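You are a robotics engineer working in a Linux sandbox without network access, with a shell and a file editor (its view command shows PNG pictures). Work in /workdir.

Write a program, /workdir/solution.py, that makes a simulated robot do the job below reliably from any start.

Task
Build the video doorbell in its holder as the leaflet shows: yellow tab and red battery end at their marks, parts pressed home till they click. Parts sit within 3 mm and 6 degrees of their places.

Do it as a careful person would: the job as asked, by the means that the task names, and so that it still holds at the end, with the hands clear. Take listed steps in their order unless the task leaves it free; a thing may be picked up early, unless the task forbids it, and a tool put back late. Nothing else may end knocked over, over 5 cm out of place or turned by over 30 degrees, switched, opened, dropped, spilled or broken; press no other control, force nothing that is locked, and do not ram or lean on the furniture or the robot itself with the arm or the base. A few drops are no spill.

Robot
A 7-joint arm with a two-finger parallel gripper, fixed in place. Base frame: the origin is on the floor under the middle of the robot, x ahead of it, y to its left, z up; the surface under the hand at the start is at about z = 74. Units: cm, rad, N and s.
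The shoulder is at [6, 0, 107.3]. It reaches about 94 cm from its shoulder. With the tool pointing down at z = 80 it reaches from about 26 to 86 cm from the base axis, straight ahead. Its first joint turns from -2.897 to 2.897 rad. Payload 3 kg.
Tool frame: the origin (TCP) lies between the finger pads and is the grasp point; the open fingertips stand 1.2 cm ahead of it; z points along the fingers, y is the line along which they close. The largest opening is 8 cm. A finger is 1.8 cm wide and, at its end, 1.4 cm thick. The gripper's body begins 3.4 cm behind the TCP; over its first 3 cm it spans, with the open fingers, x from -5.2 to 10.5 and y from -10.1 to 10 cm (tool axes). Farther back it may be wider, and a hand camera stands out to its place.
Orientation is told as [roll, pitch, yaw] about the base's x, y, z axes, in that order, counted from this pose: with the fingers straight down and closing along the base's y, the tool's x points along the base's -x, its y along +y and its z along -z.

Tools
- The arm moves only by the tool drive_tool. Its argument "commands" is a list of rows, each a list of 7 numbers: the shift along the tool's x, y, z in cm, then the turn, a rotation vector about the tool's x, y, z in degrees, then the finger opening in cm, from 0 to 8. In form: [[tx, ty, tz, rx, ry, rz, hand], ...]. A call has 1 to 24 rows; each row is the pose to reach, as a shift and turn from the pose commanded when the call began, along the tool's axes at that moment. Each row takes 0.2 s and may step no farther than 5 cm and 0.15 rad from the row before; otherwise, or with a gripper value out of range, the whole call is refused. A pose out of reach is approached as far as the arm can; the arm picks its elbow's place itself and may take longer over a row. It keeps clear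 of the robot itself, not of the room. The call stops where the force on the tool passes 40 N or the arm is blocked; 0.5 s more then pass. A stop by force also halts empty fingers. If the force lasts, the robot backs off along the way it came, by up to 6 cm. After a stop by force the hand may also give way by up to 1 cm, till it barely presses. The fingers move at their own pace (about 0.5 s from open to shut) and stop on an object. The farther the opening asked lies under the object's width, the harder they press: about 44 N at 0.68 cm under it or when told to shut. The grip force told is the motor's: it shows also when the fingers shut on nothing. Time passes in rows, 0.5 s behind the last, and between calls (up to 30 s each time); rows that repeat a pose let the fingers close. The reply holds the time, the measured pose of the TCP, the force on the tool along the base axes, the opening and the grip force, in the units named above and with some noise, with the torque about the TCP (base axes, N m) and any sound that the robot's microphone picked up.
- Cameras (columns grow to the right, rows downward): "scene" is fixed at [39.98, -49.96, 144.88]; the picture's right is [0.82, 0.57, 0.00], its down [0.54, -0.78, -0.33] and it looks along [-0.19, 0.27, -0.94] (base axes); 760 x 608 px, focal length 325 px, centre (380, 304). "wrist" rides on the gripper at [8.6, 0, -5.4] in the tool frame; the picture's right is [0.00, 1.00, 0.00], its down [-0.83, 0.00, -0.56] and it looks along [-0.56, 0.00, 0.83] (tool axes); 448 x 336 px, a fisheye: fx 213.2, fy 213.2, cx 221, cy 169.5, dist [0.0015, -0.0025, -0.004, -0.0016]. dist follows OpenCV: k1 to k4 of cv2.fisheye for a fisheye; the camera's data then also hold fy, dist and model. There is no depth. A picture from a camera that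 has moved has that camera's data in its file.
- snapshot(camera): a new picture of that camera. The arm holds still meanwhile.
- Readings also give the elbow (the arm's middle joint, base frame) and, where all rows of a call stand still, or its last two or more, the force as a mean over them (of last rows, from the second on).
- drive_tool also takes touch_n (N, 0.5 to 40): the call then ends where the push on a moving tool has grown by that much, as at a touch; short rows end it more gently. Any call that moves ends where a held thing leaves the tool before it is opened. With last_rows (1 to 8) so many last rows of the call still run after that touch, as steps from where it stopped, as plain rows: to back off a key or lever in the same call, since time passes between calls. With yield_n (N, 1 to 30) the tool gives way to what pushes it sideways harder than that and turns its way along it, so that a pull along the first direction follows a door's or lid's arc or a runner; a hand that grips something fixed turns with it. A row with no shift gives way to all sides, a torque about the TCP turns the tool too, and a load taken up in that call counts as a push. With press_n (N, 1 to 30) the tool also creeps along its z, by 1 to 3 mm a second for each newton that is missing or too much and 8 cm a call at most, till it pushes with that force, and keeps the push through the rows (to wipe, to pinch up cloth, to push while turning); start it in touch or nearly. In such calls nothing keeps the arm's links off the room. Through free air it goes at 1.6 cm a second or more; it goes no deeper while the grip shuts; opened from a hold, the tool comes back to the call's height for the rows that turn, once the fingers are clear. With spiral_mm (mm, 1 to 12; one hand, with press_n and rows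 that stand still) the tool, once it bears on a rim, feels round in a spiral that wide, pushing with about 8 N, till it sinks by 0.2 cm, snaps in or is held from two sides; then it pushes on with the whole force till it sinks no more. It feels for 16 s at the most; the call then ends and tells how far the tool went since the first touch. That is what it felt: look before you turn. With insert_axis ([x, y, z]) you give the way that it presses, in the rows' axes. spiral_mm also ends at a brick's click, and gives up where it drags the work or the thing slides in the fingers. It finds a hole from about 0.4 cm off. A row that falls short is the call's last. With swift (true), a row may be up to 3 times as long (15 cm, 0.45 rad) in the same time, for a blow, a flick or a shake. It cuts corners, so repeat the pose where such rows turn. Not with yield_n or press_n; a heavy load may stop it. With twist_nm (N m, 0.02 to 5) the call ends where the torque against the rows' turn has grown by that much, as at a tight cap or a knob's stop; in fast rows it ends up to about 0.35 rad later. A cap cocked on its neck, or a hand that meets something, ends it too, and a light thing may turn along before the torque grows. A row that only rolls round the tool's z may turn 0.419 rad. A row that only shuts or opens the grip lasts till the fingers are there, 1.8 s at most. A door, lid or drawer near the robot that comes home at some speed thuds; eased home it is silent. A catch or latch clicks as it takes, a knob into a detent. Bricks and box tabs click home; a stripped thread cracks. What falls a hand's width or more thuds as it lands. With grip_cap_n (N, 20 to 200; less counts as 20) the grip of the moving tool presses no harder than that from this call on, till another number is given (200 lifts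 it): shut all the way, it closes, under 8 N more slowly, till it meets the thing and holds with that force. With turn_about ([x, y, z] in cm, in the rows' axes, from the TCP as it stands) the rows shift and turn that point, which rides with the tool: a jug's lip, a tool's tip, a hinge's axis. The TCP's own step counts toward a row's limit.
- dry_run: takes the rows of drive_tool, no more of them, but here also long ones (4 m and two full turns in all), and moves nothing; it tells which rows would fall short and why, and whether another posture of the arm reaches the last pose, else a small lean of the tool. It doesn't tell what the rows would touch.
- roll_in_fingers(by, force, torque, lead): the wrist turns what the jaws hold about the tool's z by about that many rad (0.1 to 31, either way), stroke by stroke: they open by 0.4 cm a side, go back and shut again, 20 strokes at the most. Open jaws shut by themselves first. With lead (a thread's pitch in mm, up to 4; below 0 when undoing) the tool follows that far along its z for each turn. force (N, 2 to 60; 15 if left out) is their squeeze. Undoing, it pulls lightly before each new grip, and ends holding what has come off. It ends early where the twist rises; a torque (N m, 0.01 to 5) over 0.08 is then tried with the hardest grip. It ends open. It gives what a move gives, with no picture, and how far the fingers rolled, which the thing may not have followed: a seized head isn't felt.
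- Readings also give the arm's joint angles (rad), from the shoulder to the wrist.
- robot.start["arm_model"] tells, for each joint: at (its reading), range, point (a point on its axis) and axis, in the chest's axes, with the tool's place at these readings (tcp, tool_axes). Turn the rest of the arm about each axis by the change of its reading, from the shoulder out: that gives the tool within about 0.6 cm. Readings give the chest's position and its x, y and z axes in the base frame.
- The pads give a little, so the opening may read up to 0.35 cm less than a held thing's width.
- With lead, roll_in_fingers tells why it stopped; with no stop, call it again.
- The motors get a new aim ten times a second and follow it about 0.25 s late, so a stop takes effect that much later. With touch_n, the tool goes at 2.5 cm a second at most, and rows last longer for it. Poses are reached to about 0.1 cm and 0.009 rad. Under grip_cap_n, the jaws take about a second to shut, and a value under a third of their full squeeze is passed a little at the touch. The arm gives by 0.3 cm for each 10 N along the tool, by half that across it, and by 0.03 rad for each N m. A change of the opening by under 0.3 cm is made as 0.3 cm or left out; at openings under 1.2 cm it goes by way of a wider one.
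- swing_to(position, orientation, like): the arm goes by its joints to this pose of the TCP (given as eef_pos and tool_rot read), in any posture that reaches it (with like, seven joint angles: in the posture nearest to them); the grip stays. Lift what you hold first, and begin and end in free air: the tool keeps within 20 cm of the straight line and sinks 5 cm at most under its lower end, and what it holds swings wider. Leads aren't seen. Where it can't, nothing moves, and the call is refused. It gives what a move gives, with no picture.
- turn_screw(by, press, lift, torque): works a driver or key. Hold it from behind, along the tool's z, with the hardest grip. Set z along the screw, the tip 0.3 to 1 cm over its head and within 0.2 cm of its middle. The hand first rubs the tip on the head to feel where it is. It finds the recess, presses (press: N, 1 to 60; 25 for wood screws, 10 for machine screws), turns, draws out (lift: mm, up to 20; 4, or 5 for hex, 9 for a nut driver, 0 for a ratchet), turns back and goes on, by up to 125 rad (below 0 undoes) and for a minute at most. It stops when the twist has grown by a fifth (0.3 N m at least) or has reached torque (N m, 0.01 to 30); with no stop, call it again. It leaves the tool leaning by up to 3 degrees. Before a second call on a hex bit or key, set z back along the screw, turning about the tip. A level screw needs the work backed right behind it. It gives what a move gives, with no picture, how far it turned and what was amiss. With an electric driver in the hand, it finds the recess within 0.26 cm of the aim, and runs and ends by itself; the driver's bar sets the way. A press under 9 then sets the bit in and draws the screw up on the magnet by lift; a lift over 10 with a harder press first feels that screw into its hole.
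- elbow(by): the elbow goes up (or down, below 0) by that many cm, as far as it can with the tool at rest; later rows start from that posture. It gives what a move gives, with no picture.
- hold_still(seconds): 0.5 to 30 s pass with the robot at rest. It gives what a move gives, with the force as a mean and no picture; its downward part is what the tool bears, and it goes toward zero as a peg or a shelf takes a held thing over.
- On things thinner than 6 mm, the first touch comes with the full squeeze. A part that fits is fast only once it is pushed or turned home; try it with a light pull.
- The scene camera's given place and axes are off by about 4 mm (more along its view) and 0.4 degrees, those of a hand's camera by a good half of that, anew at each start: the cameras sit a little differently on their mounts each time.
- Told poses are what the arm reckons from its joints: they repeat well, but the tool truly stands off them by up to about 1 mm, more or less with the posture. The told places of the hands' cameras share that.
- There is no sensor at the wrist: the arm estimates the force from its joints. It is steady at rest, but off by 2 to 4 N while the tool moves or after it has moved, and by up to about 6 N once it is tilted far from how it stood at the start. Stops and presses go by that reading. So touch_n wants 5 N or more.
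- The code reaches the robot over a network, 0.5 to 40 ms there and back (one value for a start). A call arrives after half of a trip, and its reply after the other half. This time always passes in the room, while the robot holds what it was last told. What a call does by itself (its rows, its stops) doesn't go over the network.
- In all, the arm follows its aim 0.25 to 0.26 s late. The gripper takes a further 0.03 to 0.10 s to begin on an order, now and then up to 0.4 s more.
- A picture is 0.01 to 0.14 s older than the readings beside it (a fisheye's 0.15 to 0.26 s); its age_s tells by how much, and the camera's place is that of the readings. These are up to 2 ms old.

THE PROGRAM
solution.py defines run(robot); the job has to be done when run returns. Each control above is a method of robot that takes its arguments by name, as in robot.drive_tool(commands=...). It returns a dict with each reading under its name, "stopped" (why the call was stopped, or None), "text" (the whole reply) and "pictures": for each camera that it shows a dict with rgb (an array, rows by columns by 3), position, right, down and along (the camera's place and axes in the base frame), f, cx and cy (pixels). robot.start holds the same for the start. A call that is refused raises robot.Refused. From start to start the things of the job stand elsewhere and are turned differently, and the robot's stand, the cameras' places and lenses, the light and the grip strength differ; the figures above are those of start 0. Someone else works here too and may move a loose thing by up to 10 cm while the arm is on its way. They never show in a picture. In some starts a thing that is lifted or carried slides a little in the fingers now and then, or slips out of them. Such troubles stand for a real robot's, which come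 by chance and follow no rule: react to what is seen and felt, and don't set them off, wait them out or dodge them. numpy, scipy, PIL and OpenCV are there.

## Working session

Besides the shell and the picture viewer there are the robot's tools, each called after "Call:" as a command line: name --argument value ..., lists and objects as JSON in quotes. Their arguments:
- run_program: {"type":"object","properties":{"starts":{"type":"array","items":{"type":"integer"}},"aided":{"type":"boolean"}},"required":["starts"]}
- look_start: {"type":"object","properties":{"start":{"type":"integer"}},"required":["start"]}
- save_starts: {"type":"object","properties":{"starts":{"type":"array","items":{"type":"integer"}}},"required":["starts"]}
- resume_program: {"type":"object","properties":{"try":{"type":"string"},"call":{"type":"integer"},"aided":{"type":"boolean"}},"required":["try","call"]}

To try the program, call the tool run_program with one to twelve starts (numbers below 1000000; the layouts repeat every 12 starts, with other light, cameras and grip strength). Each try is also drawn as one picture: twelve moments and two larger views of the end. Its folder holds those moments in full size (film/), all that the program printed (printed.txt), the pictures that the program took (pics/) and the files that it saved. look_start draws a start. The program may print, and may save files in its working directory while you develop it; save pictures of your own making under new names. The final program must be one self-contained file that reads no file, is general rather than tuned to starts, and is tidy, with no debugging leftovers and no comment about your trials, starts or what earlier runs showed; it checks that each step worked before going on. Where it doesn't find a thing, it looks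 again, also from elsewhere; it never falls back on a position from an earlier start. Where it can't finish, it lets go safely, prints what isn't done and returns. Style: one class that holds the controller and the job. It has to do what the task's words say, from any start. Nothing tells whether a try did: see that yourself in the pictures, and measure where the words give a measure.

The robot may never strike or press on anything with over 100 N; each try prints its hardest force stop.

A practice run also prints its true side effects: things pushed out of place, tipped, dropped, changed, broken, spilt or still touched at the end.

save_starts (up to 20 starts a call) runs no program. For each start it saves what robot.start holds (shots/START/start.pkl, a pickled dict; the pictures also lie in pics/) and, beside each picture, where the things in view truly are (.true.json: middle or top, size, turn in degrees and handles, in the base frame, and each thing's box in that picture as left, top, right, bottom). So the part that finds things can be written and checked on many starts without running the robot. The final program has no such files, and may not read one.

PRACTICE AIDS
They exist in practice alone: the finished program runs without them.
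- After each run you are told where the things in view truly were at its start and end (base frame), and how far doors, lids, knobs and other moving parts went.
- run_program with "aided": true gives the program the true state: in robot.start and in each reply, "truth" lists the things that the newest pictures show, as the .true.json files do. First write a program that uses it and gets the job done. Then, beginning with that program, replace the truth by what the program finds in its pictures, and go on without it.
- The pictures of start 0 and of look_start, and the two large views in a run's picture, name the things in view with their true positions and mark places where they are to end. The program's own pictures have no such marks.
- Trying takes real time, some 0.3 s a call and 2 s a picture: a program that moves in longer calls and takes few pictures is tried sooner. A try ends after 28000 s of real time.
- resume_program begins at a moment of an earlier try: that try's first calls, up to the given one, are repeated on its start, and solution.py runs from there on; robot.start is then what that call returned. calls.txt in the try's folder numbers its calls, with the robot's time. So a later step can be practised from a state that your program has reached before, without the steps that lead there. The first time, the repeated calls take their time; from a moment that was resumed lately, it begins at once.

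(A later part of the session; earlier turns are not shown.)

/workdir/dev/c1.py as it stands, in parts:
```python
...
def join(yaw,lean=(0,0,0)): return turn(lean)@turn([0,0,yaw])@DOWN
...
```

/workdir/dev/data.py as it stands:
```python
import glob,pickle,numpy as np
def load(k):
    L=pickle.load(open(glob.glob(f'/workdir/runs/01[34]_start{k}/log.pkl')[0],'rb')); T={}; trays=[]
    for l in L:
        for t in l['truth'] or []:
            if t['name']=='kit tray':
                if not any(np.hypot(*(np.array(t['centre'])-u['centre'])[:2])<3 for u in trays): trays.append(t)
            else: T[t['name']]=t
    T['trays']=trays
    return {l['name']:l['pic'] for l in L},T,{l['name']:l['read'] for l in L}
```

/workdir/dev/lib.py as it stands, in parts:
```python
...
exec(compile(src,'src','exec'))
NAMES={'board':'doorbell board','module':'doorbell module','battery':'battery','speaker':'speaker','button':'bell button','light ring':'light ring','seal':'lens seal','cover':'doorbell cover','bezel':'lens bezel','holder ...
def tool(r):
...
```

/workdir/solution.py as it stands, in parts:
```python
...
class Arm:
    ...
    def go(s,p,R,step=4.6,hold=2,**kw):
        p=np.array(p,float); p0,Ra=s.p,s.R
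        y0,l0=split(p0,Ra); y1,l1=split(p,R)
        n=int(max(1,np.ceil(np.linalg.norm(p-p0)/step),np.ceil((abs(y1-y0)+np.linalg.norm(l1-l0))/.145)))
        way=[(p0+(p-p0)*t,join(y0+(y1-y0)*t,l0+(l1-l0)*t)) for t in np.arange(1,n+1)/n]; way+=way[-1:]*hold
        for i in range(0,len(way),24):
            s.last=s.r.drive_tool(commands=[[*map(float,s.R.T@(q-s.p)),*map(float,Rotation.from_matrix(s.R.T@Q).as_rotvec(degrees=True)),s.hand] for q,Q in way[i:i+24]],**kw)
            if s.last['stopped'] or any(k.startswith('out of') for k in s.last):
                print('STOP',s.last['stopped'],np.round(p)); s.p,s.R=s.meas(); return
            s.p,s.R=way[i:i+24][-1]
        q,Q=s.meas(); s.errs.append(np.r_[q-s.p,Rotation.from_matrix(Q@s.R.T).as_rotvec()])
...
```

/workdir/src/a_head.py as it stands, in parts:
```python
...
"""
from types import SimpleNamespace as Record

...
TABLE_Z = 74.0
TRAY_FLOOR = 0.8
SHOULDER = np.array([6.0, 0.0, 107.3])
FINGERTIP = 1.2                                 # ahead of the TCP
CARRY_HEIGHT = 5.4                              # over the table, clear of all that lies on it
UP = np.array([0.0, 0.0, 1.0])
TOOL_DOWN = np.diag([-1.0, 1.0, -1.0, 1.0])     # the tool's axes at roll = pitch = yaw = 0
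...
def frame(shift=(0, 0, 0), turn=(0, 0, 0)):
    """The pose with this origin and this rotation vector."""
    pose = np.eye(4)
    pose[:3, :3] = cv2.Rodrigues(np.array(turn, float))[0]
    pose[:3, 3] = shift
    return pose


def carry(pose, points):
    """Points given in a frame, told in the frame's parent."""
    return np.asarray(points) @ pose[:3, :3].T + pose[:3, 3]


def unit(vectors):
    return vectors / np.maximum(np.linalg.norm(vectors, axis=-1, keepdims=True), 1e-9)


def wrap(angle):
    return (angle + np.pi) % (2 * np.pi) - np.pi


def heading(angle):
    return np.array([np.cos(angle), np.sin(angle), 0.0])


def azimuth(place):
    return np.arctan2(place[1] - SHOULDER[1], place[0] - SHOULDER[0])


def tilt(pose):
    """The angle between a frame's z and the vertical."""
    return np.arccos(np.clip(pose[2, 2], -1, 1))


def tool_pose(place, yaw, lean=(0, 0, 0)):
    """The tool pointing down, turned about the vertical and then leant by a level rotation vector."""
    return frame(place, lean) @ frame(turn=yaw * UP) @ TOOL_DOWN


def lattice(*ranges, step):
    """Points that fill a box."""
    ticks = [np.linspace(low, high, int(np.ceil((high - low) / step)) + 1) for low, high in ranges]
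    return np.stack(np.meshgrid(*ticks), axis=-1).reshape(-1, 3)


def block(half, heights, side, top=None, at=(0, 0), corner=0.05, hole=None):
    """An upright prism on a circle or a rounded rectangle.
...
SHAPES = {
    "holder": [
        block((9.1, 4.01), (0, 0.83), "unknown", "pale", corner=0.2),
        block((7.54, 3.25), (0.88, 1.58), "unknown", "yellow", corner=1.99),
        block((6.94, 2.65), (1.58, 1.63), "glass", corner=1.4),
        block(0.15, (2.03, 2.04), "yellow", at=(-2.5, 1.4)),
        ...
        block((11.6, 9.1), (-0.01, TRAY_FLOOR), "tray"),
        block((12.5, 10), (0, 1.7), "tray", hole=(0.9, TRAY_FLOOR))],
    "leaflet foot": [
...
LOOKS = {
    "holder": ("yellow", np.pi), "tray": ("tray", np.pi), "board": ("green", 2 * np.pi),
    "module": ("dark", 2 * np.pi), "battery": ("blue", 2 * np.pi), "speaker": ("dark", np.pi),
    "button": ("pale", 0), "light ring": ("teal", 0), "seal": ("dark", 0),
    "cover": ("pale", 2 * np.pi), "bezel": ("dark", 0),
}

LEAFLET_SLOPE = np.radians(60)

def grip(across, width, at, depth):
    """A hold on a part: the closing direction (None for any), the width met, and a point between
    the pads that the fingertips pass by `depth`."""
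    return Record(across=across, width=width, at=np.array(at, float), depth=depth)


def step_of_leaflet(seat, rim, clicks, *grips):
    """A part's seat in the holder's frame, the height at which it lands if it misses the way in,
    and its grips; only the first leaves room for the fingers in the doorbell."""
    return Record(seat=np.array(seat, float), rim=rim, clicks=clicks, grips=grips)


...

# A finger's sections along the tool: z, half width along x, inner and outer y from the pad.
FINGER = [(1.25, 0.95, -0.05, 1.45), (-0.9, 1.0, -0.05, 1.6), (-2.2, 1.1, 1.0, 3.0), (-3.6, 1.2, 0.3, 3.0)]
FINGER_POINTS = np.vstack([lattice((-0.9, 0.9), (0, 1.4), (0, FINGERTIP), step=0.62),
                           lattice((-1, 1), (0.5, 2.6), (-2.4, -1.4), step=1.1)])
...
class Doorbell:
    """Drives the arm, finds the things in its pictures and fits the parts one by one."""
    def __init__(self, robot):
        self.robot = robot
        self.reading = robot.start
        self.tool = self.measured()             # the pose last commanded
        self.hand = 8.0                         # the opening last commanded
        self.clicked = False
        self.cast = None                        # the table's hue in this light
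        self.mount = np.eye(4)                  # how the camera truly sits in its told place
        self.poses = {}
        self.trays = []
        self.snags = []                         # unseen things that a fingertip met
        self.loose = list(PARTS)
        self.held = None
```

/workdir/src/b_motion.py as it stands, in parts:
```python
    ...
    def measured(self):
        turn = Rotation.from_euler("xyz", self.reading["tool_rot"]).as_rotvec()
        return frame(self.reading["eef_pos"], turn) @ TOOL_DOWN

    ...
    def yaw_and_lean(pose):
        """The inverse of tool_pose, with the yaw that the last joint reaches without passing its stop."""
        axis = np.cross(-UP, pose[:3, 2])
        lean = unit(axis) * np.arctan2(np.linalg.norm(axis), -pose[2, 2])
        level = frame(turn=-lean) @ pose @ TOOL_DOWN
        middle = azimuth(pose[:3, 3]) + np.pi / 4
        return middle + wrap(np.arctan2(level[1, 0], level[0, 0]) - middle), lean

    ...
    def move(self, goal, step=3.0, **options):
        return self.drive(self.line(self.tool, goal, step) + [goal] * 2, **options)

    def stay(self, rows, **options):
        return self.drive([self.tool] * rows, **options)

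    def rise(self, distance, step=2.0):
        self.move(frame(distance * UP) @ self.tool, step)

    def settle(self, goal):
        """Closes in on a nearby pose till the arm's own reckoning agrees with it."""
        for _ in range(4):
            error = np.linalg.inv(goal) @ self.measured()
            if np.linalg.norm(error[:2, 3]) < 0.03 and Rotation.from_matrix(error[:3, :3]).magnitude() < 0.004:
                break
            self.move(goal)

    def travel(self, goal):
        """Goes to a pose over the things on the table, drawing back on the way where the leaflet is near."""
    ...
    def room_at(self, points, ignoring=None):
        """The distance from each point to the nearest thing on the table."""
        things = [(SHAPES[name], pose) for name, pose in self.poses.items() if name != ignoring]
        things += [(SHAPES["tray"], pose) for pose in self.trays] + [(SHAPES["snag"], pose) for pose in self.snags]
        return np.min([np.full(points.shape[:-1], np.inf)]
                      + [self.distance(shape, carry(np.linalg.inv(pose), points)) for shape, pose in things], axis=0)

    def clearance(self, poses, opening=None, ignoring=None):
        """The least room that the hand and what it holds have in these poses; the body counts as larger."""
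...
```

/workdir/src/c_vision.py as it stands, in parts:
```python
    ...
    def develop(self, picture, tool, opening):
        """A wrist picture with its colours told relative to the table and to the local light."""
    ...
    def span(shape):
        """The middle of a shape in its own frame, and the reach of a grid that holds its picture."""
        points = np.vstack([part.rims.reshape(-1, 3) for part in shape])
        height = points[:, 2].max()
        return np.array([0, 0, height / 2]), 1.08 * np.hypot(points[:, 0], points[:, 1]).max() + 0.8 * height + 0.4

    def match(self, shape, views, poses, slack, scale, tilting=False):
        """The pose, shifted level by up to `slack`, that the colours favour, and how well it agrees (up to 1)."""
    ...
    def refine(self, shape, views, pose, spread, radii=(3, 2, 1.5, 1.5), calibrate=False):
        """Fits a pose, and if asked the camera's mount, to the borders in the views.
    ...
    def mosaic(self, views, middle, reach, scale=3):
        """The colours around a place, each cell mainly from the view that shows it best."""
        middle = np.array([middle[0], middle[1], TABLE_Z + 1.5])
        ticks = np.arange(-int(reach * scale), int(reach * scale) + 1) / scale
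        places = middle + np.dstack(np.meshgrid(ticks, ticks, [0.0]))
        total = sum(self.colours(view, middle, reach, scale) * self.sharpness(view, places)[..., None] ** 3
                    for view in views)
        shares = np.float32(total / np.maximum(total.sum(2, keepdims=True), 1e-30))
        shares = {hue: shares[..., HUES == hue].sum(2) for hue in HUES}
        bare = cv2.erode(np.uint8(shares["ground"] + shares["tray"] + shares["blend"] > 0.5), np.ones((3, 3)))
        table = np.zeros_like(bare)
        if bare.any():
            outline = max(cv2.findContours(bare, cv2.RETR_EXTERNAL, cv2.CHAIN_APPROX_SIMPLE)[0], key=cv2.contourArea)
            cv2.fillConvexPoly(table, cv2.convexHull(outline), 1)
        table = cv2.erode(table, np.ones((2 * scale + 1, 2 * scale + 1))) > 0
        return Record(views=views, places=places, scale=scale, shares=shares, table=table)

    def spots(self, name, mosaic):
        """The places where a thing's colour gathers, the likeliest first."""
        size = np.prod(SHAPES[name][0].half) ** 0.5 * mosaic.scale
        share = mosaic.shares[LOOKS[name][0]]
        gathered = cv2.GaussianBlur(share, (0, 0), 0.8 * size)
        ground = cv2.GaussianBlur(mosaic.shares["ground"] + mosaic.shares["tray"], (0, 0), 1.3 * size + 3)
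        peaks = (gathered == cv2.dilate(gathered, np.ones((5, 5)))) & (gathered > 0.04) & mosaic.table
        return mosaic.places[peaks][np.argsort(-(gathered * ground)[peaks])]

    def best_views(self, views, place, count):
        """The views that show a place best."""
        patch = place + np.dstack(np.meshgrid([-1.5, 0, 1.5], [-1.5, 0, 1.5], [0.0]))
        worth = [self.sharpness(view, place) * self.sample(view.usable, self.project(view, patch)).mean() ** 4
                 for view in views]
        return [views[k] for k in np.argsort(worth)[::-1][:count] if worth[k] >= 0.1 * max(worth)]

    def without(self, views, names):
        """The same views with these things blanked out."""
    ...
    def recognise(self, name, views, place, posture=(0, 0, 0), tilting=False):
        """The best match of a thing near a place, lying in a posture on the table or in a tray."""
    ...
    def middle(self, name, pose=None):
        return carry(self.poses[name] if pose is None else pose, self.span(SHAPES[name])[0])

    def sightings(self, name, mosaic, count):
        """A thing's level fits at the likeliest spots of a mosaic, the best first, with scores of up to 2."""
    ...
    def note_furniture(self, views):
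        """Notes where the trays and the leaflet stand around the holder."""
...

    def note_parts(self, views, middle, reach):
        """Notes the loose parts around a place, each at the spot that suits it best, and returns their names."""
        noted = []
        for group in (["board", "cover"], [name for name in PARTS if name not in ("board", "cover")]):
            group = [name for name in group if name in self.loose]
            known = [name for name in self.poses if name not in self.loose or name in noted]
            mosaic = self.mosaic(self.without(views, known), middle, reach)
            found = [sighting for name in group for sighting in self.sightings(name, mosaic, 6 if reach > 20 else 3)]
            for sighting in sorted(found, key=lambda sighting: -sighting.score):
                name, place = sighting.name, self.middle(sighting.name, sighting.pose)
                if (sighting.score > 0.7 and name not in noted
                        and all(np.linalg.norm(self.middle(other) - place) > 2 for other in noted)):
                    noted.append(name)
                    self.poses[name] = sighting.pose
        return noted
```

View /workdir/v/a.png

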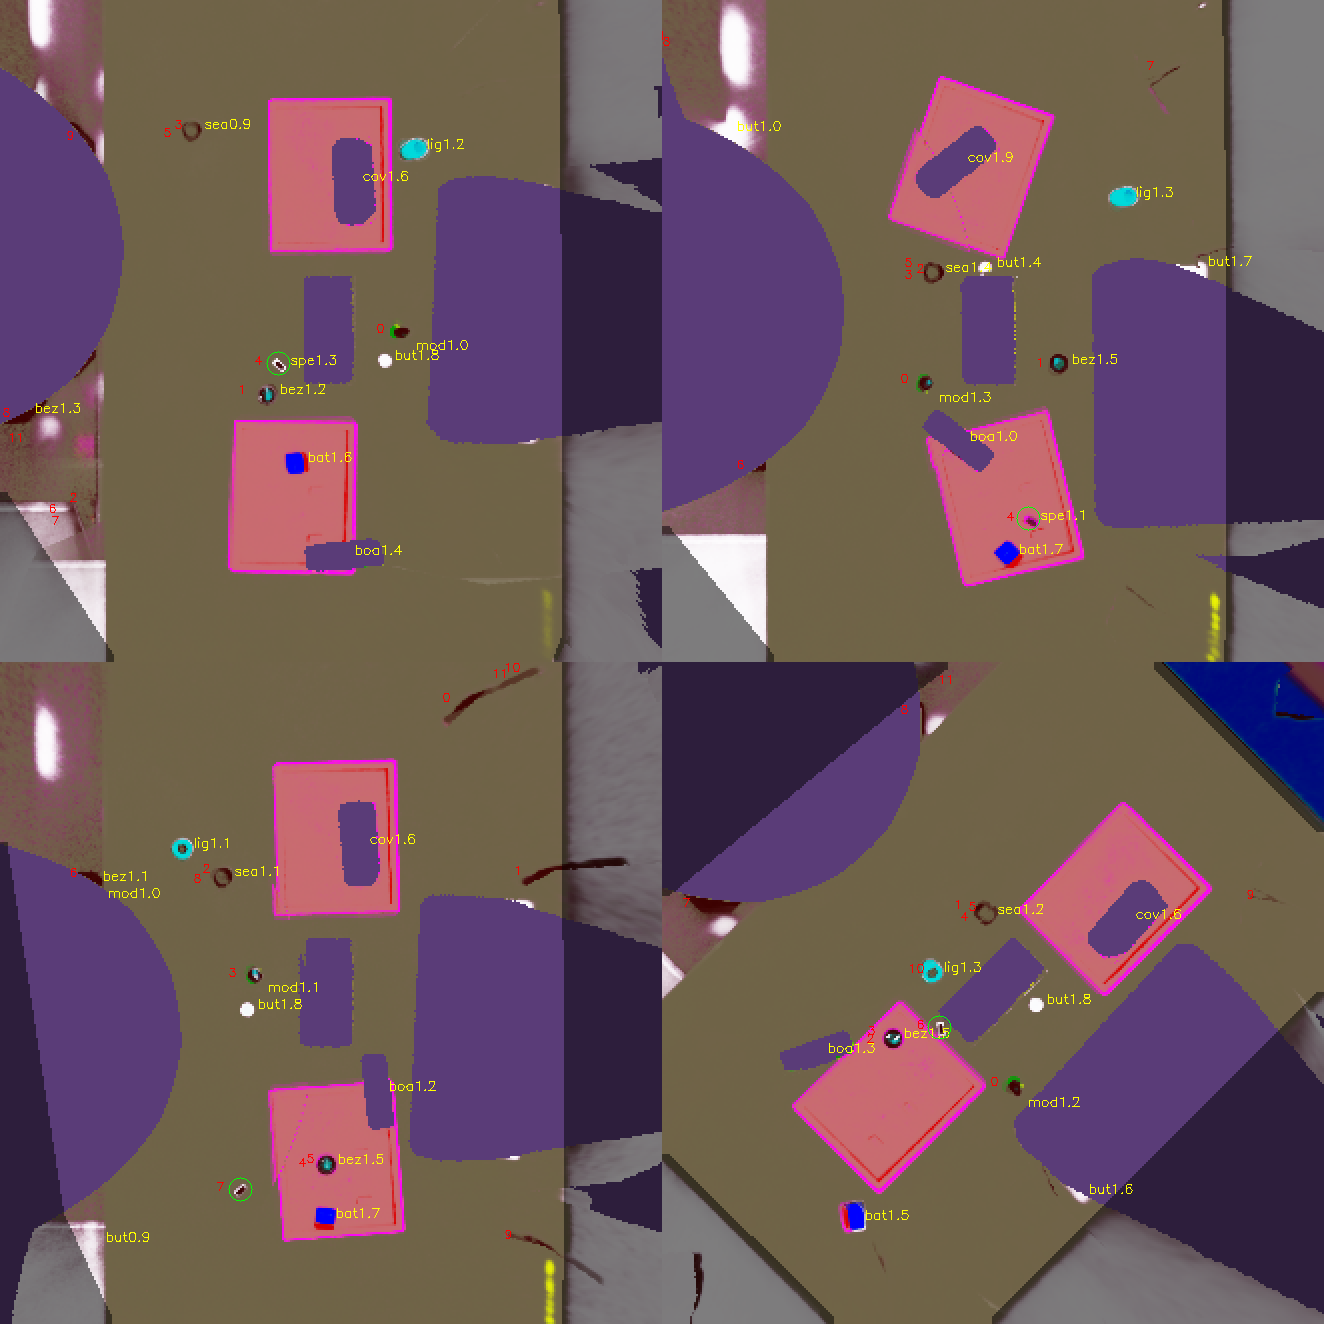

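```bash
cd /workdir/src; python - <<'E'
p='c_vision.py'; s=open(p).read()
s=s.replace('''        table = cv2.erode(table, np.ones((2 * scale + 1, 2 * scale + 1))) > 0
''','''        away = np.linalg.norm((places - SHOULDER)[..., :2], axis=2)
        table = (cv2.erode(table, np.ones((2 * scale + 1, 2 * scale + 1))) > 0) & (away > 33) & (away < 92)
''')
a=s.index("    def spots("); b=s.index("    def best_views")
s=s[:a]+'''    def spots(self, name, mosaic):
        """The places where a thing's colour gathers on the bare table, the likeliest first."""
        size = np.prod(SHAPES[name][0].half) ** 0.5 * mosaic.scale
        gathered = cv2.GaussianBlur(mosaic.shares[LOOKS[name][0]], (0, 0), 0.8 * size)
        ground = cv2.GaussianBlur(mosaic.shares["ground"] + mosaic.shares["tray"], (0, 0), 1.3 * size + 3)
        highest = cv2.dilate(gathered, np.ones((4 * mosaic.scale + 1, 4 * mosaic.scale + 1)))
        peaks = (gathered == highest) & (gathered > 0.03) & mosaic.table
        return mosaic.places[peaks][np.argsort(-(gathered * ground)[peaks])]

'''+s[b:]
s=s.replace("def note_parts(self, views, middle, reach):","def note_parts(self, views, middle, reach, least):")
s=s.replace("6 if reach > 20 else 3","10 if reach > 20 else 4").replace("sighting.score > 0.7","sighting.score > least")
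s+='''
    def fit(self, name, views, pose, level):
        """A part's pose fitted from a rough one, with a score of about 2 at the most."""
        shape, freedom = SHAPES[name], 0.003 if level else 0.2
        if level:
            core = self.span(shape)[0]
            pose = frame(carry(pose, core) - core, np.arctan2(pose[1, 0], pose[0, 0]) * UP)
        pose, support = self.refine(shape, views, pose, (0.5, 0.5, 0.5, freedom, freedom, 0.2), (4, 3, 2, 1.5, 1.5))
        agreement = self.match(shape, views, [pose], 0, min(16, 100 / self.span(shape)[1])).agreement
        rests = level and np.abs(pose[2, 3] - TABLE_Z - np.array([0, TRAY_FLOOR, TRAY_RIM])).min() < 0.22
        return Record(pose=pose, level=rests, score=support + agreement + 0.2 * rests)

    def measure(self, name, views, place):
        """The best fit of a part near a place, whether it stands, leans or has toppled."""
        fits = [self.fit(name, views, self.recognise(name, views, place).pose, level=True)]
        for posture in POSTURES[:1] if name in ("board", "cover") else POSTURES:
            fits.append(self.fit(name, views, self.recognise(name, views, place, posture, True).pose, level=False))
            if tilt(fits[-1].pose) < 0.03:
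                fits.append(self.fit(name, views, fits[-1].pose, level=True))
        return max(fits, key=lambda fit: fit.score)
'''
open(p,'w').write(s)
p='a_head.py'; s=open(p).read()
s=s.replace("TRAY_FLOOR = 0.8\n","TRAY_FLOOR, TRAY_RIM = 0.8, 1.7\n").replace('block((12.5, 10), (0, 1.7), "tray"','block((12.5, 10), (0, TRAY_RIM), "tray"')
s=s.replace("LEAFLET_SLOPE = ","""# The ways in which a small part may lie, as rotation vectors.
POSTURES = np.pi * np.array([(0, 0, 0), (0.15, 0, 0), (0.5, 0, 0), (-0.5, 0, 0), (0, 0.5, 0), (0, -0.5, 0)])
LEAFLET_SLOPE = """)
a=s.index("def step_of_leaflet"); b=s.index("# A finger's sections")
s=s[:a]+'''def fitting(seat, rim, lodged, clicks, *grips):
    """How a part goes in: its seat in the holder's frame, the height at which it lands if it misses the
    way in, and the height under which it has found it. Only the first grip leaves room for the fingers."""
    return Record(seat=np.array(seat, float), rim=rim, lodged=lodged, clicks=clicks, grips=grips)


# The parts in the leaflet's order.
X, Y = 0.0, np.pi / 2
PARTS = {
    "board": fitting((0, 0, 1.5), 2.1, 2.0, False, grip(Y, 3.6, (-0.6, 0, 0.5), 0.25),
                     *(grip(Y, 3.7, (x, 0, 0.25), 0.25) for x in (-4.2, -2, 1.5, 4))),
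    "module": fitting((-4.2, 0, 1.7), 2.1, 1.95, True, grip(X, 1.35, (0, 0, 1.65), 0.3),
                      grip(Y, 2.1, (0, 0, 1.65), 0.3), grip(None, 2.5, (0, 0, 0.6), 0.35)),
    "battery": fitting((-0.58, 0.02, 1.7), 2.2, 1.98, True, grip(Y, 3.15, (0, 0, 1.2), 0.4),
                       grip(X, 2.85, (0, 0, 1.2), 0.4)),
    "speaker": fitting((1.92, -0.3, 1.7), 2.3, 1.98, False, grip(Y, 2.2, (0.2, 0, 1.15), 0.35),
                       grip(X, 1.1, (0, 0, 1.15), 0.35)),
    "button": fitting((4.2, 0, 2.4), 2.85, 2.68, True, grip(None, 2.05, (0, 0, 1.25), 0.45)),
    "light ring": fitting((4.2, 0, 1.7), 4.3, 1.95, False, grip(None, 2.8, (0, 0, 1.6), 0.4)),
    "seal": fitting((-4.2, 0, 2.1), 3.6, 3.0, False, grip(None, 0.35, (0, 1.4, 1.35), 0.3)),
    "cover": fitting((0, 0, 1.7), 4.3, 1.98, True, grip(Y, 4.95, (0, 0, 1.6), 0.6),
                     *(grip(Y, 4.95, (x, 0, 1.6), 0.6) for x in (-4, -2, 2, 4))),
    "bezel": fitting((-4.2, 0, 3.85), 4.2, 4.08, True, grip(None, 3.25, (0, 0, 0.8), 0.3)),
}

'''+s[b:]
s=s.replace("        self.held = None\n","        self.held = None\n        self.assembly = None                    # the holder's frame, shifted by the play of shell and board\n")
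open(p,'w').write(s)
E
cat > d_search.py <<'E'

    # ------------------------------------------------------------------ looking around

    def look(self, goal=None):
        if goal is not None:
            self.travel(goal)
        picture = self.robot.snapshot(camera="wrist")["pictures"]["wrist"]
        return self.develop(picture, self.measured(), self.reading["opening"])

    def find_holder(self):
        """Turns the camera on the spot till it sees the holder."""
        place = self.tool[:3, 3].copy()
        for turn in (0, 0.7, -0.7, 1.4, -1.4):
            self.cast = None
            view = self.look(tool_pose(place, azimuth(place) + turn))
            found = self.sightings("holder", self.mosaic([view], place, 75, 2), 4)
            if found and found[0].score > 0.9:
                self.poses["holder"] = found[0].pose
                return
        raise RuntimeError("the holder is not in sight")

    def survey(self, stagger=0.0):
        """Views of the whole work place, from two arcs around the robot."""
        holder = self.poses["holder"][:3, 3]
        away = np.linalg.norm((holder - SHOULDER)[:2])
        views = []
        for radius, arcs in ((away - 21, (-37, -18, 0, 18, 37)), (min(away, 68), (43, 22, 0, -22, -43))):
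            for arc in arcs:
                angle = azimuth(holder) + (arc - stagger * np.sign(arc)) / radius
                place = SHOULDER + (radius - stagger / 2) * heading(angle)
                views.append(self.look(tool_pose((*place[:2], TABLE_Z + 22), angle)))
        return views

    def calibrate(self):
        """Looks at the holder from all sides, for its exact pose and for the camera's true place on the hand."""
        shape, holder = SHAPES["holder"], self.poses["holder"]
        outward = azimuth(holder[:3, 3])
        outward += wrap(2 * (np.arctan2(holder[1, 1], holder[0, 1]) - outward)) / 2
        views = []
        for quarter, height, ahead in ((-1, 8, 0), (-1, 15, 3), (0, 15, 2), (0, 7, 0), (1, 8, 0), (1, 15, 3), (2, 9, 0)):
            yaw = outward + quarter * np.pi / 2
            views.append(self.look(tool_pose(holder[:3, 3] + height * UP + ahead * heading(yaw), yaw)))
        holder, support = self.refine(shape, views, holder, (1, 1, 0.003, 0.003, 0.003, 0.1),
                                      (8, 6, 4, 3, 2, 1.5, 1.5), calibrate=True)
        if support < 0.5:
            raise RuntimeError("the holder could not be measured")
        pins = self.match(shape[-2:], views, [holder, holder @ frame(turn=np.pi * UP)], 0, 20)
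        self.poses["holder"] = self.assembly = pins.pose

    def take_stock(self):
        """Finds the holder and all that lies around it."""
        self.find_holder()
        holder = self.poses["holder"][:3, 3]
        outward = azimuth(holder)
        self.cast = None
        view = self.look(tool_pose(holder + 24 * UP - 5 * heading(outward), outward))
        found = self.sightings("holder", self.mosaic([view], holder, 25), 2)
        if not found or found[0].score < 1:
            raise RuntimeError("the holder is not in sight")
        self.poses["holder"] = frame((*found[0].pose[:2, 3], TABLE_Z)) @ frame(-found[0].pose[:3, 3]) @ found[0].pose
        views = self.survey()
        self.note_furniture(views)
        self.calibrate()
        self.note_furniture(views)
        self.note_parts(views, holder, 55, 0.7)

    def viewpoint(self, place, side):
        """A pose that shows a place from close by and from one side."""
        outward = azimuth(place)
        for back in range(20):
            pose = tool_pose((*place[:2], TABLE_Z + 10.5 + back / 2), outward)
            pose[:3, 3] += (2 - back) * heading(outward) + side * heading(outward + np.pi / 2)
            if self.strain(pose) < 0.7 and self.clearance([pose], 8) > 1:
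                break
        return pose

    def inspect(self, name, place):
        """Looks for a part around a place and notes its pose. Returns the fit with its views, or None."""
        for _ in range(3):
            self.hand = 8.0
            nearer = np.sign(azimuth(self.tool[:3, 3]) - azimuth(place)) or 1
            views = [self.look(self.viewpoint(place, side * nearer)) for side in (6, -6)]
            noted = self.note_parts(views, place, 14, 1.0)
            views = self.without(views, [other for other in self.poses
                                         if other != name and (other in noted or other not in self.loose)])
            spots = [self.middle(name)] if name in noted else self.spots(name, self.mosaic(views, place, 14))[:3]
            best = max((self.measure(name, views, spot) for spot in spots), key=lambda fit: fit.score, default=None)
            if not best or best.score < 0.9:
                return None
            self.poses[name], best.views = best.pose, views
            if np.linalg.norm((self.middle(name) - place)[:2]) < 3:
                return best
            place = self.middle(name)
        return None

    def locate(self, name):
        """Finds a part: where it was last seen, else wherever new surveys hint at it."""
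        found = name in self.poses and self.inspect(name, self.middle(name))
        for stagger in (0, 8):
            if found:
                break
            self.poses.pop(name, None)
            views, holder = self.survey(stagger), self.poses["holder"][:3, 3]
            self.note_furniture(views)
            noted = self.note_parts(views, holder, 55, 0.7)
            leads = [self.middle(name)] if name in noted else []
            claimed = [other for other in self.poses if other != name and (other in noted or other not in self.loose)]
            leads += list(self.spots(name, self.mosaic(self.without(views, claimed), holder, 55))[:4])
            found = next(filter(None, (self.inspect(name, place) for place in leads)), None)
        if not found:
            raise RuntimeError(f"the {name} is not in sight")
        return found
E
cat > e_job.py <<'E'

    # ------------------------------------------------------------------ taking and setting down

    def grasps(self, name):
        """All ways to take a part as it lies, each with a cost for all but the room around it."""
        period = LOOKS[name][1]
        for number, hold in enumerate(PARTS[name].grips):
            if hold.across is None:
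                turns = [(spin, 0) if period == 0 else (0, spin) for spin in np.arange(24) * np.pi / 12]
            else:
                turns = [(spin, hold.across - Y + flip) for spin in np.arange(0, 6, period) for flip in (0, np.pi)]
            for (spin, turn), pitch in product(turns, np.arange(-24, 24) * np.pi / 24):
                part = self.poses[name] @ frame(turn=spin * UP)
                pads = part @ frame(hold.at, turn * UP) @ frame(turn=(0, pitch, 0)) @ TOOL_DOWN
                lean = np.pi - tilt(pads)
                for shallower, gap in product((0, 0.25, 0.5), (0.55, 0.3)) if lean < 0.85 else ():
                    tool = pads @ frame((0, 0, hold.depth - shallower - FINGERTIP))
                    direct = number == 0 and pitch == 0 and shallower == 0
                    cost = (3 * (not direct) + 0.3 * min(number, 2) + 2 * abs(pitch) + lean + 3 * shallower + 2 * (0.55 - gap)
                            + 0.1 * abs(self.yaw_and_lean(tool)[0] - azimuth(tool[:3, 3]) - 0.4))
                    yield Record(name=name, tool=tool, pose=np.linalg.inv(tool) @ part, direct=direct, cost=cost,
                                 width=hold.width, opening=hold.width + 2 * gap)

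    def plan_grasp(self, name):
        best, lowest = None, np.inf
        for grasp in sorted(self.grasps(name), key=lambda grasp: grasp.cost):
            if grasp.cost >= lowest:
                break
            strain = self.strain(grasp.tool)
            if strain < 1:
                room = self.clearance([grasp.tool, grasp.tool @ frame((0, 0, -1.2))], grasp.opening, name)
                cost = grasp.cost + 1.5 * strain + 10 * max(0, 0.35 - room)
                if room > 0.05 and cost < lowest:
                    best, lowest = grasp, cost
        if not best:
            raise RuntimeError(f"there is no room to take the {name}")
        return best

    def pick(self, name):
        """Finds a part, takes it and lifts it."""
        found = self.locate(name)
        grasp = self.plan_grasp(name)
        self.hand = grasp.opening
        view = self.look(grasp.tool @ frame((0, 0, -6.5)))
        before = self.poses[name]
        again = self.fit(name, [*found.views, view], before, found.level).pose
        if self.refine(SHAPES[name], [view], again, np.full(6, 1e-3), (2,))[1] < 0.35:
            raise RuntimeError(f"the {name} is not where it was")
        self.poses[name] = again
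        grasp = self.plan_grasp(name)
        self.hand = grasp.opening
        self.travel(grasp.tool @ frame((0, 0, -6.5)))
        if self.move(grasp.tool @ frame((0, 0, -2.2)), 2.2):
            self.move(grasp.tool, 0.45, touch_n=7)
        short = -(np.linalg.inv(grasp.tool) @ self.measured())[2, 3]
        if short > 0.25:
            self.snags += [self.measured() @ frame((0, side * (grasp.opening / 2 + 0.7), FINGERTIP)) @ TOOL_DOWN
                           for side in (-1, 1)]
            raise RuntimeError(f"a finger met something beside the {name}")
        self.settle(grasp.tool @ frame((0, 0, -max(short, 0))))
        self.hand = 0.0
        self.stay(7, grip_cap_n=20 if name == "seal" else 45)
        if abs(self.reading["opening"] - grasp.width) > 0.3:
            raise RuntimeError(f"the fingers did not close on the {name} as planned")
        grasp.pose = np.linalg.inv(self.measured()) @ grasp.tool @ grasp.pose
        self.held = grasp
        del self.poses[name]
        self.lift()

    def lift(self):
        """Raises the hand, with what it holds, clear of the things on the table."""
        points = carry(self.tool, FINGER_POINTS)
        if self.held:
            points = np.r_[points, carry(self.tool @ self.held.pose, self.corners(self.held.name))]
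        distance = TABLE_Z + CARRY_HEIGHT - points[:, 2].min()
        if distance > 0:
            self.rise(distance)

    def check_hold(self):
        """Measures how the held part sits in the fingers, and tells whether it is fit to go in."""
        view, held = self.look(), self.held
        shape, expected = SHAPES[held.name], view.tool @ held.pose
        free, support = self.refine(shape, [view], expected, (0.3, 0.3, 0.3, 0.05, 0.05, 0.05), (6, 4, 3, 2, 1.5))
        along = 0.15 if LOOKS[held.name][1] == 0 else 0.05
        spread = np.abs(held.pose[:3, :3].T) @ (along, 0.2, 0.04)
        turns = (0.01, 0.01, 0.01) if held.name in ("board", "cover") else (0.003, 0.003, 0.003)
        held.pose = np.linalg.inv(view.tool) @ self.refine(shape, [view], expected, (*spread, *turns), (6, 4, 3, 2, 1.5))[0]
        return True

    def release(self):
        name, self.hand = self.held.name, self.held.opening
        self.poses[name], self.held = self.measured() @ self.held.pose, None
        self.stay(4)
        self.move(self.tool @ frame((0, 0, -2.5)), 1.3)
        self.lift()

    def put_down(self):
        """Sets the held part on a free spot before the holder, as upright as the hand allows."""
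        name, holder = self.held.name, self.poses["holder"][:3, 3]
        outward = azimuth(holder)
        spots = carry(frame(holder, outward * UP), lattice((-21, -9), (-24, 24), (0.5, 0.5), step=1.5))
        room = np.minimum(self.room_at(spots), self.span(SHAPES[name])[1] + 4)
        spot = spots[np.argmax(room - 0.05 * np.linalg.norm(spots - holder, axis=1))]
        lean = self.yaw_and_lean(np.linalg.inv(self.held.pose))[1]
        angle = np.linalg.norm(lean)
        lean = carry(frame(turn=-self.yaw_and_lean(np.linalg.inv(self.held.pose))[0] * UP), unit(lean))
        options = []
        for leaning, yaw in product(np.linspace(min(angle, 0.95), 0, 10), outward + np.arange(-3, 6) * np.pi / 6):
            tool = tool_pose(spot, yaw, leaning * carry(frame(turn=yaw * UP), lean))
            corners = carry(tool @ self.held.pose, self.corners(name))
            tool[:3, 3] += (*(spot - corners.mean(0))[:2], TABLE_Z + 0.25 - corners[:, 2].min())
            if self.strain(tool) < 0.5 and self.clearance([tool], self.held.opening) > 0.2:
                options.append((0.05 * abs(yaw - self.yaw_and_lean(self.tool)[0]) - leaning, len(options), tool))
        goal = min(options)[2] if options else tool_pose(spot + 2 * UP, outward)
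        self.lift()
        self.travel(frame(CARRY_HEIGHT * UP) @ goal)
        if self.move(frame(1.2 * UP) @ goal, 2.0):
            self.move(frame(-0.9 * UP) @ goal, 0.25, touch_n=5)
        self.release()

    # ------------------------------------------------------------------ fitting

    def seat(self, name):
        return self.assembly @ frame(PARTS[name].seat)

    def height(self):
        """How high the held part's underside is in the holder's frame."""
        return (np.linalg.inv(self.assembly) @ self.measured() @ self.held.pose)[2, 3]

    def insert(self):
        """Brings the held part to its seat, feels for the way in and presses it home; tells whether it is."""
        name = self.held.name
        part = PARTS[name]
        seats = [self.seat(name) @ frame(turn=turn * UP) for turn in ((0, np.pi) if LOOKS[name][1] == 0 else (0,))]
        seat = min(seats, key=lambda seat: abs(self.yaw_and_lean(seat @ np.linalg.inv(self.held.pose))[0]
                                               - azimuth(seat[:3, 3]) - np.pi / 4))

        def tool_at(height):
            return frame((height - part.seat[2]) * UP) @ seat @ np.linalg.inv(self.held.pose)

        self.travel(tool_at(CARRY_HEIGHT))
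        if not self.check_hold():
            return False
        self.clicked = False
        self.move(tool_at(part.rim + 0.6), 1.0)
        self.settle(tool_at(part.rim + 0.6))
        unloaded = self.reading["force"][2]
        for _ in range(3):
            self.move(frame((part.seat[2] - 0.5 - self.height()) * UP) @ self.tool, 0.2, touch_n=6)
            if self.height() < part.lodged or self.clicked:
                break
            self.stay(3, press_n=10, spiral_mm=4)
            if self.height() < part.lodged or self.clicked:
                break
            self.rise(max(self.reading["force"][2] - unloaded, 0) / STIFFNESS + 0.2)
        home = self.height() < part.lodged
        if part.clicks and home and not self.clicked:
            self.stay(12, press_n=28)
        if part.clicks:
            home = self.clicked
        self.rise(max(self.reading["force"][2] - unloaded - 3, 0) / STIFFNESS)
        return home

    def review(self, name):
        """Looks at a part just fitted and tells whether it sits in its place."""
        above = self.tool.copy()
        above[2, 3] = TABLE_Z + 10
        self.hand = 8.0
        views = [self.look(above @ frame((0, side, 0))) for side in (-4, 4)]
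        if name == "board":
            pose = self.refine(SHAPES[name], views, self.seat(name), (0.3, 0.3, 0.3, 0.05, 0.05, 0.05), (4, 3, 2, 1.5))[0]
        self.poses[name] = self.seat(name)
        return True

    def install(self, name):
        """Fits one part. After a setback it is set down, sought anew and taken again."""
        for _ in range(8):
            try:
                if self.held:
                    self.put_down()
                self.pick(name)
                if self.held.direct and self.check_hold() and self.insert():
                    self.release()
                    if self.review(name):
                        self.loose.remove(name)
                        return
            except RuntimeError as setback:
                print(f"Setback: {setback}.")
                self.back_off()
        raise RuntimeError(f"the {name} would not go in")

    def back_off(self):
        """Frees empty fingers from what is around them and raises them."""
        if not self.held:
            self.hand = min(8.0, self.reading["opening"] + 0.8)
            self.stay(3)
            self.move(self.tool @ frame((0, 0, -2.5)), 1.3)
            self.lift()

    def build(self):
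        try:
            self.take_stock()
            for name in PARTS:
                self.install(name)
            print("The doorbell is built.")
        except (RuntimeError, self.robot.Refused) as trouble:
            print(f"Stopped: {trouble}. Not fitted: {', '.join(self.loose)}.")
            with suppress(RuntimeError, self.robot.Refused):
                if self.held:
                    self.put_down()
        with suppress(RuntimeError, self.robot.Refused):
            self.rise(max(0.0, TABLE_Z + 20 - self.tool[2, 3]), 4.0)


def run(robot):
    Doorbell(robot).build()
E
python - <<'E'
p='a_head.py'; s=open(p).read()
s=s.replace("from types import","from contextlib import suppress\nfrom itertools import product\nfrom types import")
s=s.replace("UP = np.array","STIFFNESS = 23.0                                # of the arm, N per cm\nUP = np.array")
open(p,'w').write(s)
E
cd ../dev; cat > t7.py <<'E'
from lib import *
import json
from PIL import Image
for k in range(24):
    if k<12: s=pickle.load(open(f'../shots/{k}/start.pkl','rb')); pic=s['pictures']['wrist']; T=load(k+12)[1]
    else:
        f=glob.glob(f'../runs/01[34]_start{k}/pics/000_wrist')[0:0] or glob.glob(f'../runs/01[34]_start{k}/pics/000_wrist.json')[0]
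        pic=json.load(open(f)); pic['rgb']=np.array(Image.open(f[:-4]+'png').convert('RGB')); T=load(k)[1]
        R=np.c_[pic['right'],pic['down'],pic['along']]@np.array([[0,1,0],[-.83,0,-.56],[-.56,0,.83]]); R=Rotation.from_matrix(R).as_matrix()
        s=dict(eef_pos=pic['position']-R@[8.6,0,-5.4],tool_rot=Rotation.from_matrix(R@TOOL_DOWN[:3,:3]).as_euler('xyz'),opening=8)
    d=Doorbell(Record(start=s)); v=d.develop(pic,d.tool,8); f=d.sightings('holder',d.mosaic([v],d.tool[:3,3],75,2),4); c=np.array(T['doorbell shell']['centre'])
    print(k,np.round(d.cast,2),'az',round(np.degrees(azimuth(d.tool[:3,3])-azimuth(c))),'yaw',round(np.degrees(d.yaw_and_lean(d.tool)[0]-azimuth(d.tool[:3,3]))),[(round(float(x.score),2),round(float(np.hypot(*(x.pose[:2,3]-c[:2]))),1)) for x in f])
E
python t7.py
```

```text
0 [ 0.09 -0.19] az -38 yaw 94 [(0.92, 0.2)]
1 [ 0.06 -0.21] az -25 yaw 27 [(1.07, 0.4)]
2 [ 0.04 -0.17] az 8 yaw 3 [(1.22, 0.5)]
3 [ 0.04 -0.14] az -30 yaw -21 [(1.02, 0.2)]
4 [ 0.07 -0.19] az -7 yaw -5 [(1.09, 0.5)]
5 [ 0.11 -0.19] az -9 yaw 16 [(1.21, 0.3), (0.12, 23.3)]
6 [ 0.1  -0.21] az -48 yaw 1 [(0.98, 0.4)]
7 [ 0.06 -0.18] az -33 yaw -14 [(1.2, 0.1)]
8 [ 0.1  -0.22] az -21 yaw 23 [(1.2, 0.2)]
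9 [ 0.1  -0.22] az -11 yaw 8 [(1.24, 0.3)]
10 [ 0.06 -0.19] az -32 yaw -15 [(1.17, 0.2)]
11 [ 0.07 -0.21] az -8 yaw -34 [(1.34, 0.4)]
12 [ 0.04 -0.13] az -30 yaw 86 [(0.94, 0.5)]
13 [ 0.07 -0.19] az 24 yaw -22 [(1.19, 0.2)]
14 [ 0.08 -0.22] az 48 yaw -36 [(0.71, 0.4)]
15 [ 0.08 -0.16] az 1 yaw -53 [(1.34, 0.4)]
16 [ 0.09 -0.27] az -16 yaw 5 [(0.94, 0.3)]
17 [ 0.04 -0.2 ] az -3 yaw 10 [(1.23, 0.5)]
18 [ 0.06 -0.16] az -57 yaw 10 [(0.8, 0.4)]
19 [ 0.02 -0.17] az 20 yaw -68 [(1.31, 0.4)]
20 [ 0.03 -0.12] az 30 yaw -28 [(1.18, 0.3)]
21 [ 0.05 -0.17] az -51 yaw 48 [(0.73, 0.6)]
22 [ 0.02 -0.18] az -38 yaw -9 [(1.18, 0.1)]
23 [ 0.06 -0.17] az 34 yaw -76 [(0.94, 0.6)]
```

```bash
cd /workdir/src; python - <<'E'
p='d_search.py'; s=open(p).read()
a=s.index("        place = self.tool[:3, 3].copy()"); b=s.index("    def survey")
s=s[:a]+'''        place = self.tool[:3, 3].copy()
        for turn in (None, 0, 0.8, -0.8, 1.6, -1.6):
            self.cast = None
            view = self.look(None if turn is None else tool_pose(place, azimuth(place) + turn))
            found = self.sightings("holder", self.mosaic([view], place, 75, 2), 4)
            if found and found[0].score > 0.65:
                self.poses["holder"] = found[0].pose
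                return
        raise RuntimeError("the holder is not in sight")

'''+s[b:]
open(p,'w').write(s)
E
cd ../dev; cat > tail.py <<'E'


# ======================= development tail =======================
import pickle, time, traceback
NAMES={'board':'doorbell board','module':'doorbell module','battery':'battery','speaker':'speaker','button':'bell button','light ring':'light ring','seal':'lens seal','cover':'doorbell cover','bezel':'lens bezel','holder':'doorbell shell'}
class Spy:
    def __init__(s,robot): s.r=robot; s.start=robot.start; s.Refused=robot.Refused; s.truth={}; s.n=0; s.calls=[]; s.out=open('trace.txt','w'); s.t=0; s.tag=''
    def log(s,*a): print(f'{s.n:3d} {s.t:5.1f}',*a,file=s.out,flush=True)
    def know(s,r):
        s.n+=1; s.t=r.get('time',s.t); s.now=r.get('truth') or []
        for t in s.now: s.truth[t['name']]=t
        return r
    def snapshot(s,**k): return s.know(s.r.snapshot(**k))
    def drive_tool(s,**k):
        r=s.know(s.r.drive_tool(**k)); o={a:b for a,b in k.items() if a!='commands'}
        s.calls.append((s.n,s.tag,len(k['commands']),o,{a:b for a,b in r.items() if a not in('pictures','wrist','scene','truth')}))
        odd=[str(v)[:90] for a,v in r.items() if (a.startswith('out of') or a=='heard' or a=='stopped') and v]
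        if odd or 'press_n' in o: s.log('   call',s.tag,o,odd,'F',np.round(r['force']),'z %.2f o %.2f'%(r['eef_pos'][2]-74,r['opening']),'h %.2f'%s.d.height() if s.d.held and s.tag=='insert' and False else '')
        return r
def six(M): return ' '.join(f'{x:.2f}' for x in M[:3,3])+' |'+' '.join(f'{x:.1f}' for x in Rotation.from_matrix(M[:3,:3]).as_rotvec(degrees=True))
class Dev(Doorbell):
    def __init__(s,robot):
        s.spy=Spy(robot); s.spy.d=s; s.shots=[]; s.name=''; super().__init__(s.spy); s.log=s.spy.log
        for m in ('take_stock','calibrate','survey','inspect','pick','check_hold','insert','review','put_down','release'): s.tagged(m)
    def tagged(s,m):
        f=getattr(s,m)
        def g(*a,**k):
            old,s.spy.tag=s.spy.tag,m
            try: return f(*a,**k)
            except RuntimeError as e:
                if not getattr(e,'seen',0): s.log('!!',m,e); e.seen=1
                raise
            finally: s.spy.tag=old
        setattr(s,m,g)
    def look(s,goal=None):
        v=super().look(goal)
        s.shots.append(dict(n=s.spy.n,tag=s.spy.tag,name=s.name,tool=v.tool,opening=v.opening,cast=s.cast,mount=s.mount,held=s.held and s.held.pose.copy(),poses=dict(s.poses),trays=list(s.trays),loose=list(s.loose),assembly=s.assembly,truth=s.spy.now))
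        return v
    def err(s,name,pose):
        t=s.spy.truth.get(NAMES[name])
        if not t: return ''
        e=s.middle(name,pose)-t['centre']; y=np.degrees(wrap(np.arctan2(pose[1,0],pose[0,0])-np.radians(t['yaw']))) if LOOKS[name][1] else 0
        return f'[err {e[0]:.1f} {e[1]:.1f} {e[2]:.1f} y{y:.0f} true tilt {t["tilt"]}]'
    def rel(s,name):
        t=s.spy.truth.get(NAMES[name]); h=s.spy.truth.get(NAMES['holder'])
        if not t or not h: return ''
        e=carry(frame(turn=-np.radians(h['yaw'])*UP),np.array(t['centre'])-h['centre'])
        return f'[true {e[0]:.1f} {e[1]:.1f} z{t["foot_top_z"][0]-74:.1f} y{np.degrees(wrap(np.radians(t["yaw"]-h["yaw"]))):.0f} t{t["tilt"]}]'
    def take_stock(s):
        super().take_stock(); s.log('holder',six(s.assembly),s.err('holder',s.assembly),'mount',six(s.mount),'trays',len(s.trays),'missing',[n for n in [*PARTS,'leaflet'] if n not in s.poses])
    def install(s,name):
        s.name=name; s.log('==',name); super().install(name)
    def inspect(s,name,place):
        r=super().inspect(name,place)
        s.log(' inspect',np.round(place[:2],1),r and f'score {r.score:.2f} level {r.level} z {r.pose[2,3]-74:.2f} tilt {np.degrees(tilt(r.pose)):.0f} '+s.err(name,r.pose)); return r
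    def plan_grasp(s,name):
        g=super().plan_grasp(name); s.plan=f'direct {g.direct} cost {g.cost:.1f} lean {180-np.degrees(tilt(g.tool)):.0f} pitch {180-np.degrees(tilt(g.pose)):.0f} strain {s.strain(g.tool):.1f} room {s.clearance([g.tool],g.opening,name):.2f} '+s.err(name,s.poses[name]); return g
    def pick(s,name):
        s.plan=''
        try: super().pick(name)
        finally: s.log(' pick',s.plan,'o',s.reading['opening'])
    def check_hold(s):
        before=s.held.pose.copy(); r=super().check_hold(); s.log(' hold',r,six(np.linalg.inv(before)@s.held.pose)); return r
    def height(s):
        h=super().height(); P=np.linalg.inv(s.seat(s.held.name))@s.measured()@s.held.pose
        if s.spy.n!=getattr(s,'said',0): s.log('   at',f'h {h:.2f} xy {P[0,3]:.2f} {P[1,3]:.2f} F {s.reading["force"][2]:.0f}'); s.said=s.spy.n
        return h
    def insert(s):
        r=super().insert(); s.height(); s.log(' insert',r); return r
    def review(s,name):
        r=super().review(name); s.log(' review',r,s.rel(name),'asm',six(np.linalg.inv(s.poses['holder'])@s.assembly)); return r
    def put_down(s):
        s.log(' put_down'); super().put_down()
def run(robot):
    d=Dev(robot); t=time.time()
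    try: d.build()
    except Exception: print(traceback.format_exc()[-700:])
    d.log('end',round(time.time()-t),'s real',round(time.process_time()),'cpu')
    pickle.dump((d.shots,d.spy.calls),open('log.pkl','wb'))
E
cat > build.py <<'E'
import glob,sys
s=''.join(open(f).read() for f in sorted(glob.glob('/workdir/src/[a-e]_*.py')))
for t in sys.argv[1:]: s+=open('/workdir/dev/'+t+'.py').read()
compile(s,'s','exec'); open('/workdir/solution.py','w').write(s); print(len(s.splitlines()),'lines')
E
python build.py tail; df -h /workdir | tail -1; du -sh ../runs
```

```text
1190 lines
/dev/vda        252G  2.1G   80G   3% /
627M	../runs
```

Call:
run_program --starts '[1]' --aided true

```text
start 1: the program ran to its end; ended at 425 s after 304 calls; force stops 0; side effects: none; picture: runs/015_start1/film.png
truly, at the start (base frame, cm): doorbell board middle [61.0, 21.8, 75.5], turned 67.0 degrees; speaker middle [59.7, 31.2, 75.6], turned -26.0 degrees; light ring middle [75.7, -21.5, 75.2], turned -11.0 degrees; lens seal middle [57.7, -30.6, 75.6], turned 38.0 degrees; doorbell module middle [48.3, -0.7, 75.0], turned 48.0 degrees; battery middle [42.2, 27.6, 74.8], turned -134.0 degrees; bell button middle [39.5, -6.3, 74.9], turned 95.0 degrees; doorbell cover middle [64.4, -25.3, 76.0], turned -93.0 degrees; lens bezel middle [63.0, 14.9, 75.3], turned -104.0 degrees; kit tray middle [60.8, -26.5, 74.8], turned -90.0 degrees; doorbell shell middle [60.8, -2.0, 75.4], turned -90.0 degrees
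truly, at the end (base frame, cm): light ring middle [60.8, -6.3, 76.9], turned 67.0 degrees; bell button middle [60.8, -6.3, 77.3], turned 177.0 degrees; doorbell cover middle [60.8, -2.0, 76.9], turned -90.0 degrees; lens bezel middle [60.8, 2.2, 78.4], turned -56.0 degrees; doorbell shell middle [60.8, -2.0, 75.4], turned -90.0 degrees; kit tray middle [61.9, 22.1, 74.8], turned -89.0 degrees; leaflet middle [85.7, 9.5, 87.3], turned -88.0 degrees; kit tray middle [60.8, -26.5, 74.8], turned -90.0 degrees
The doorbell is built.
```

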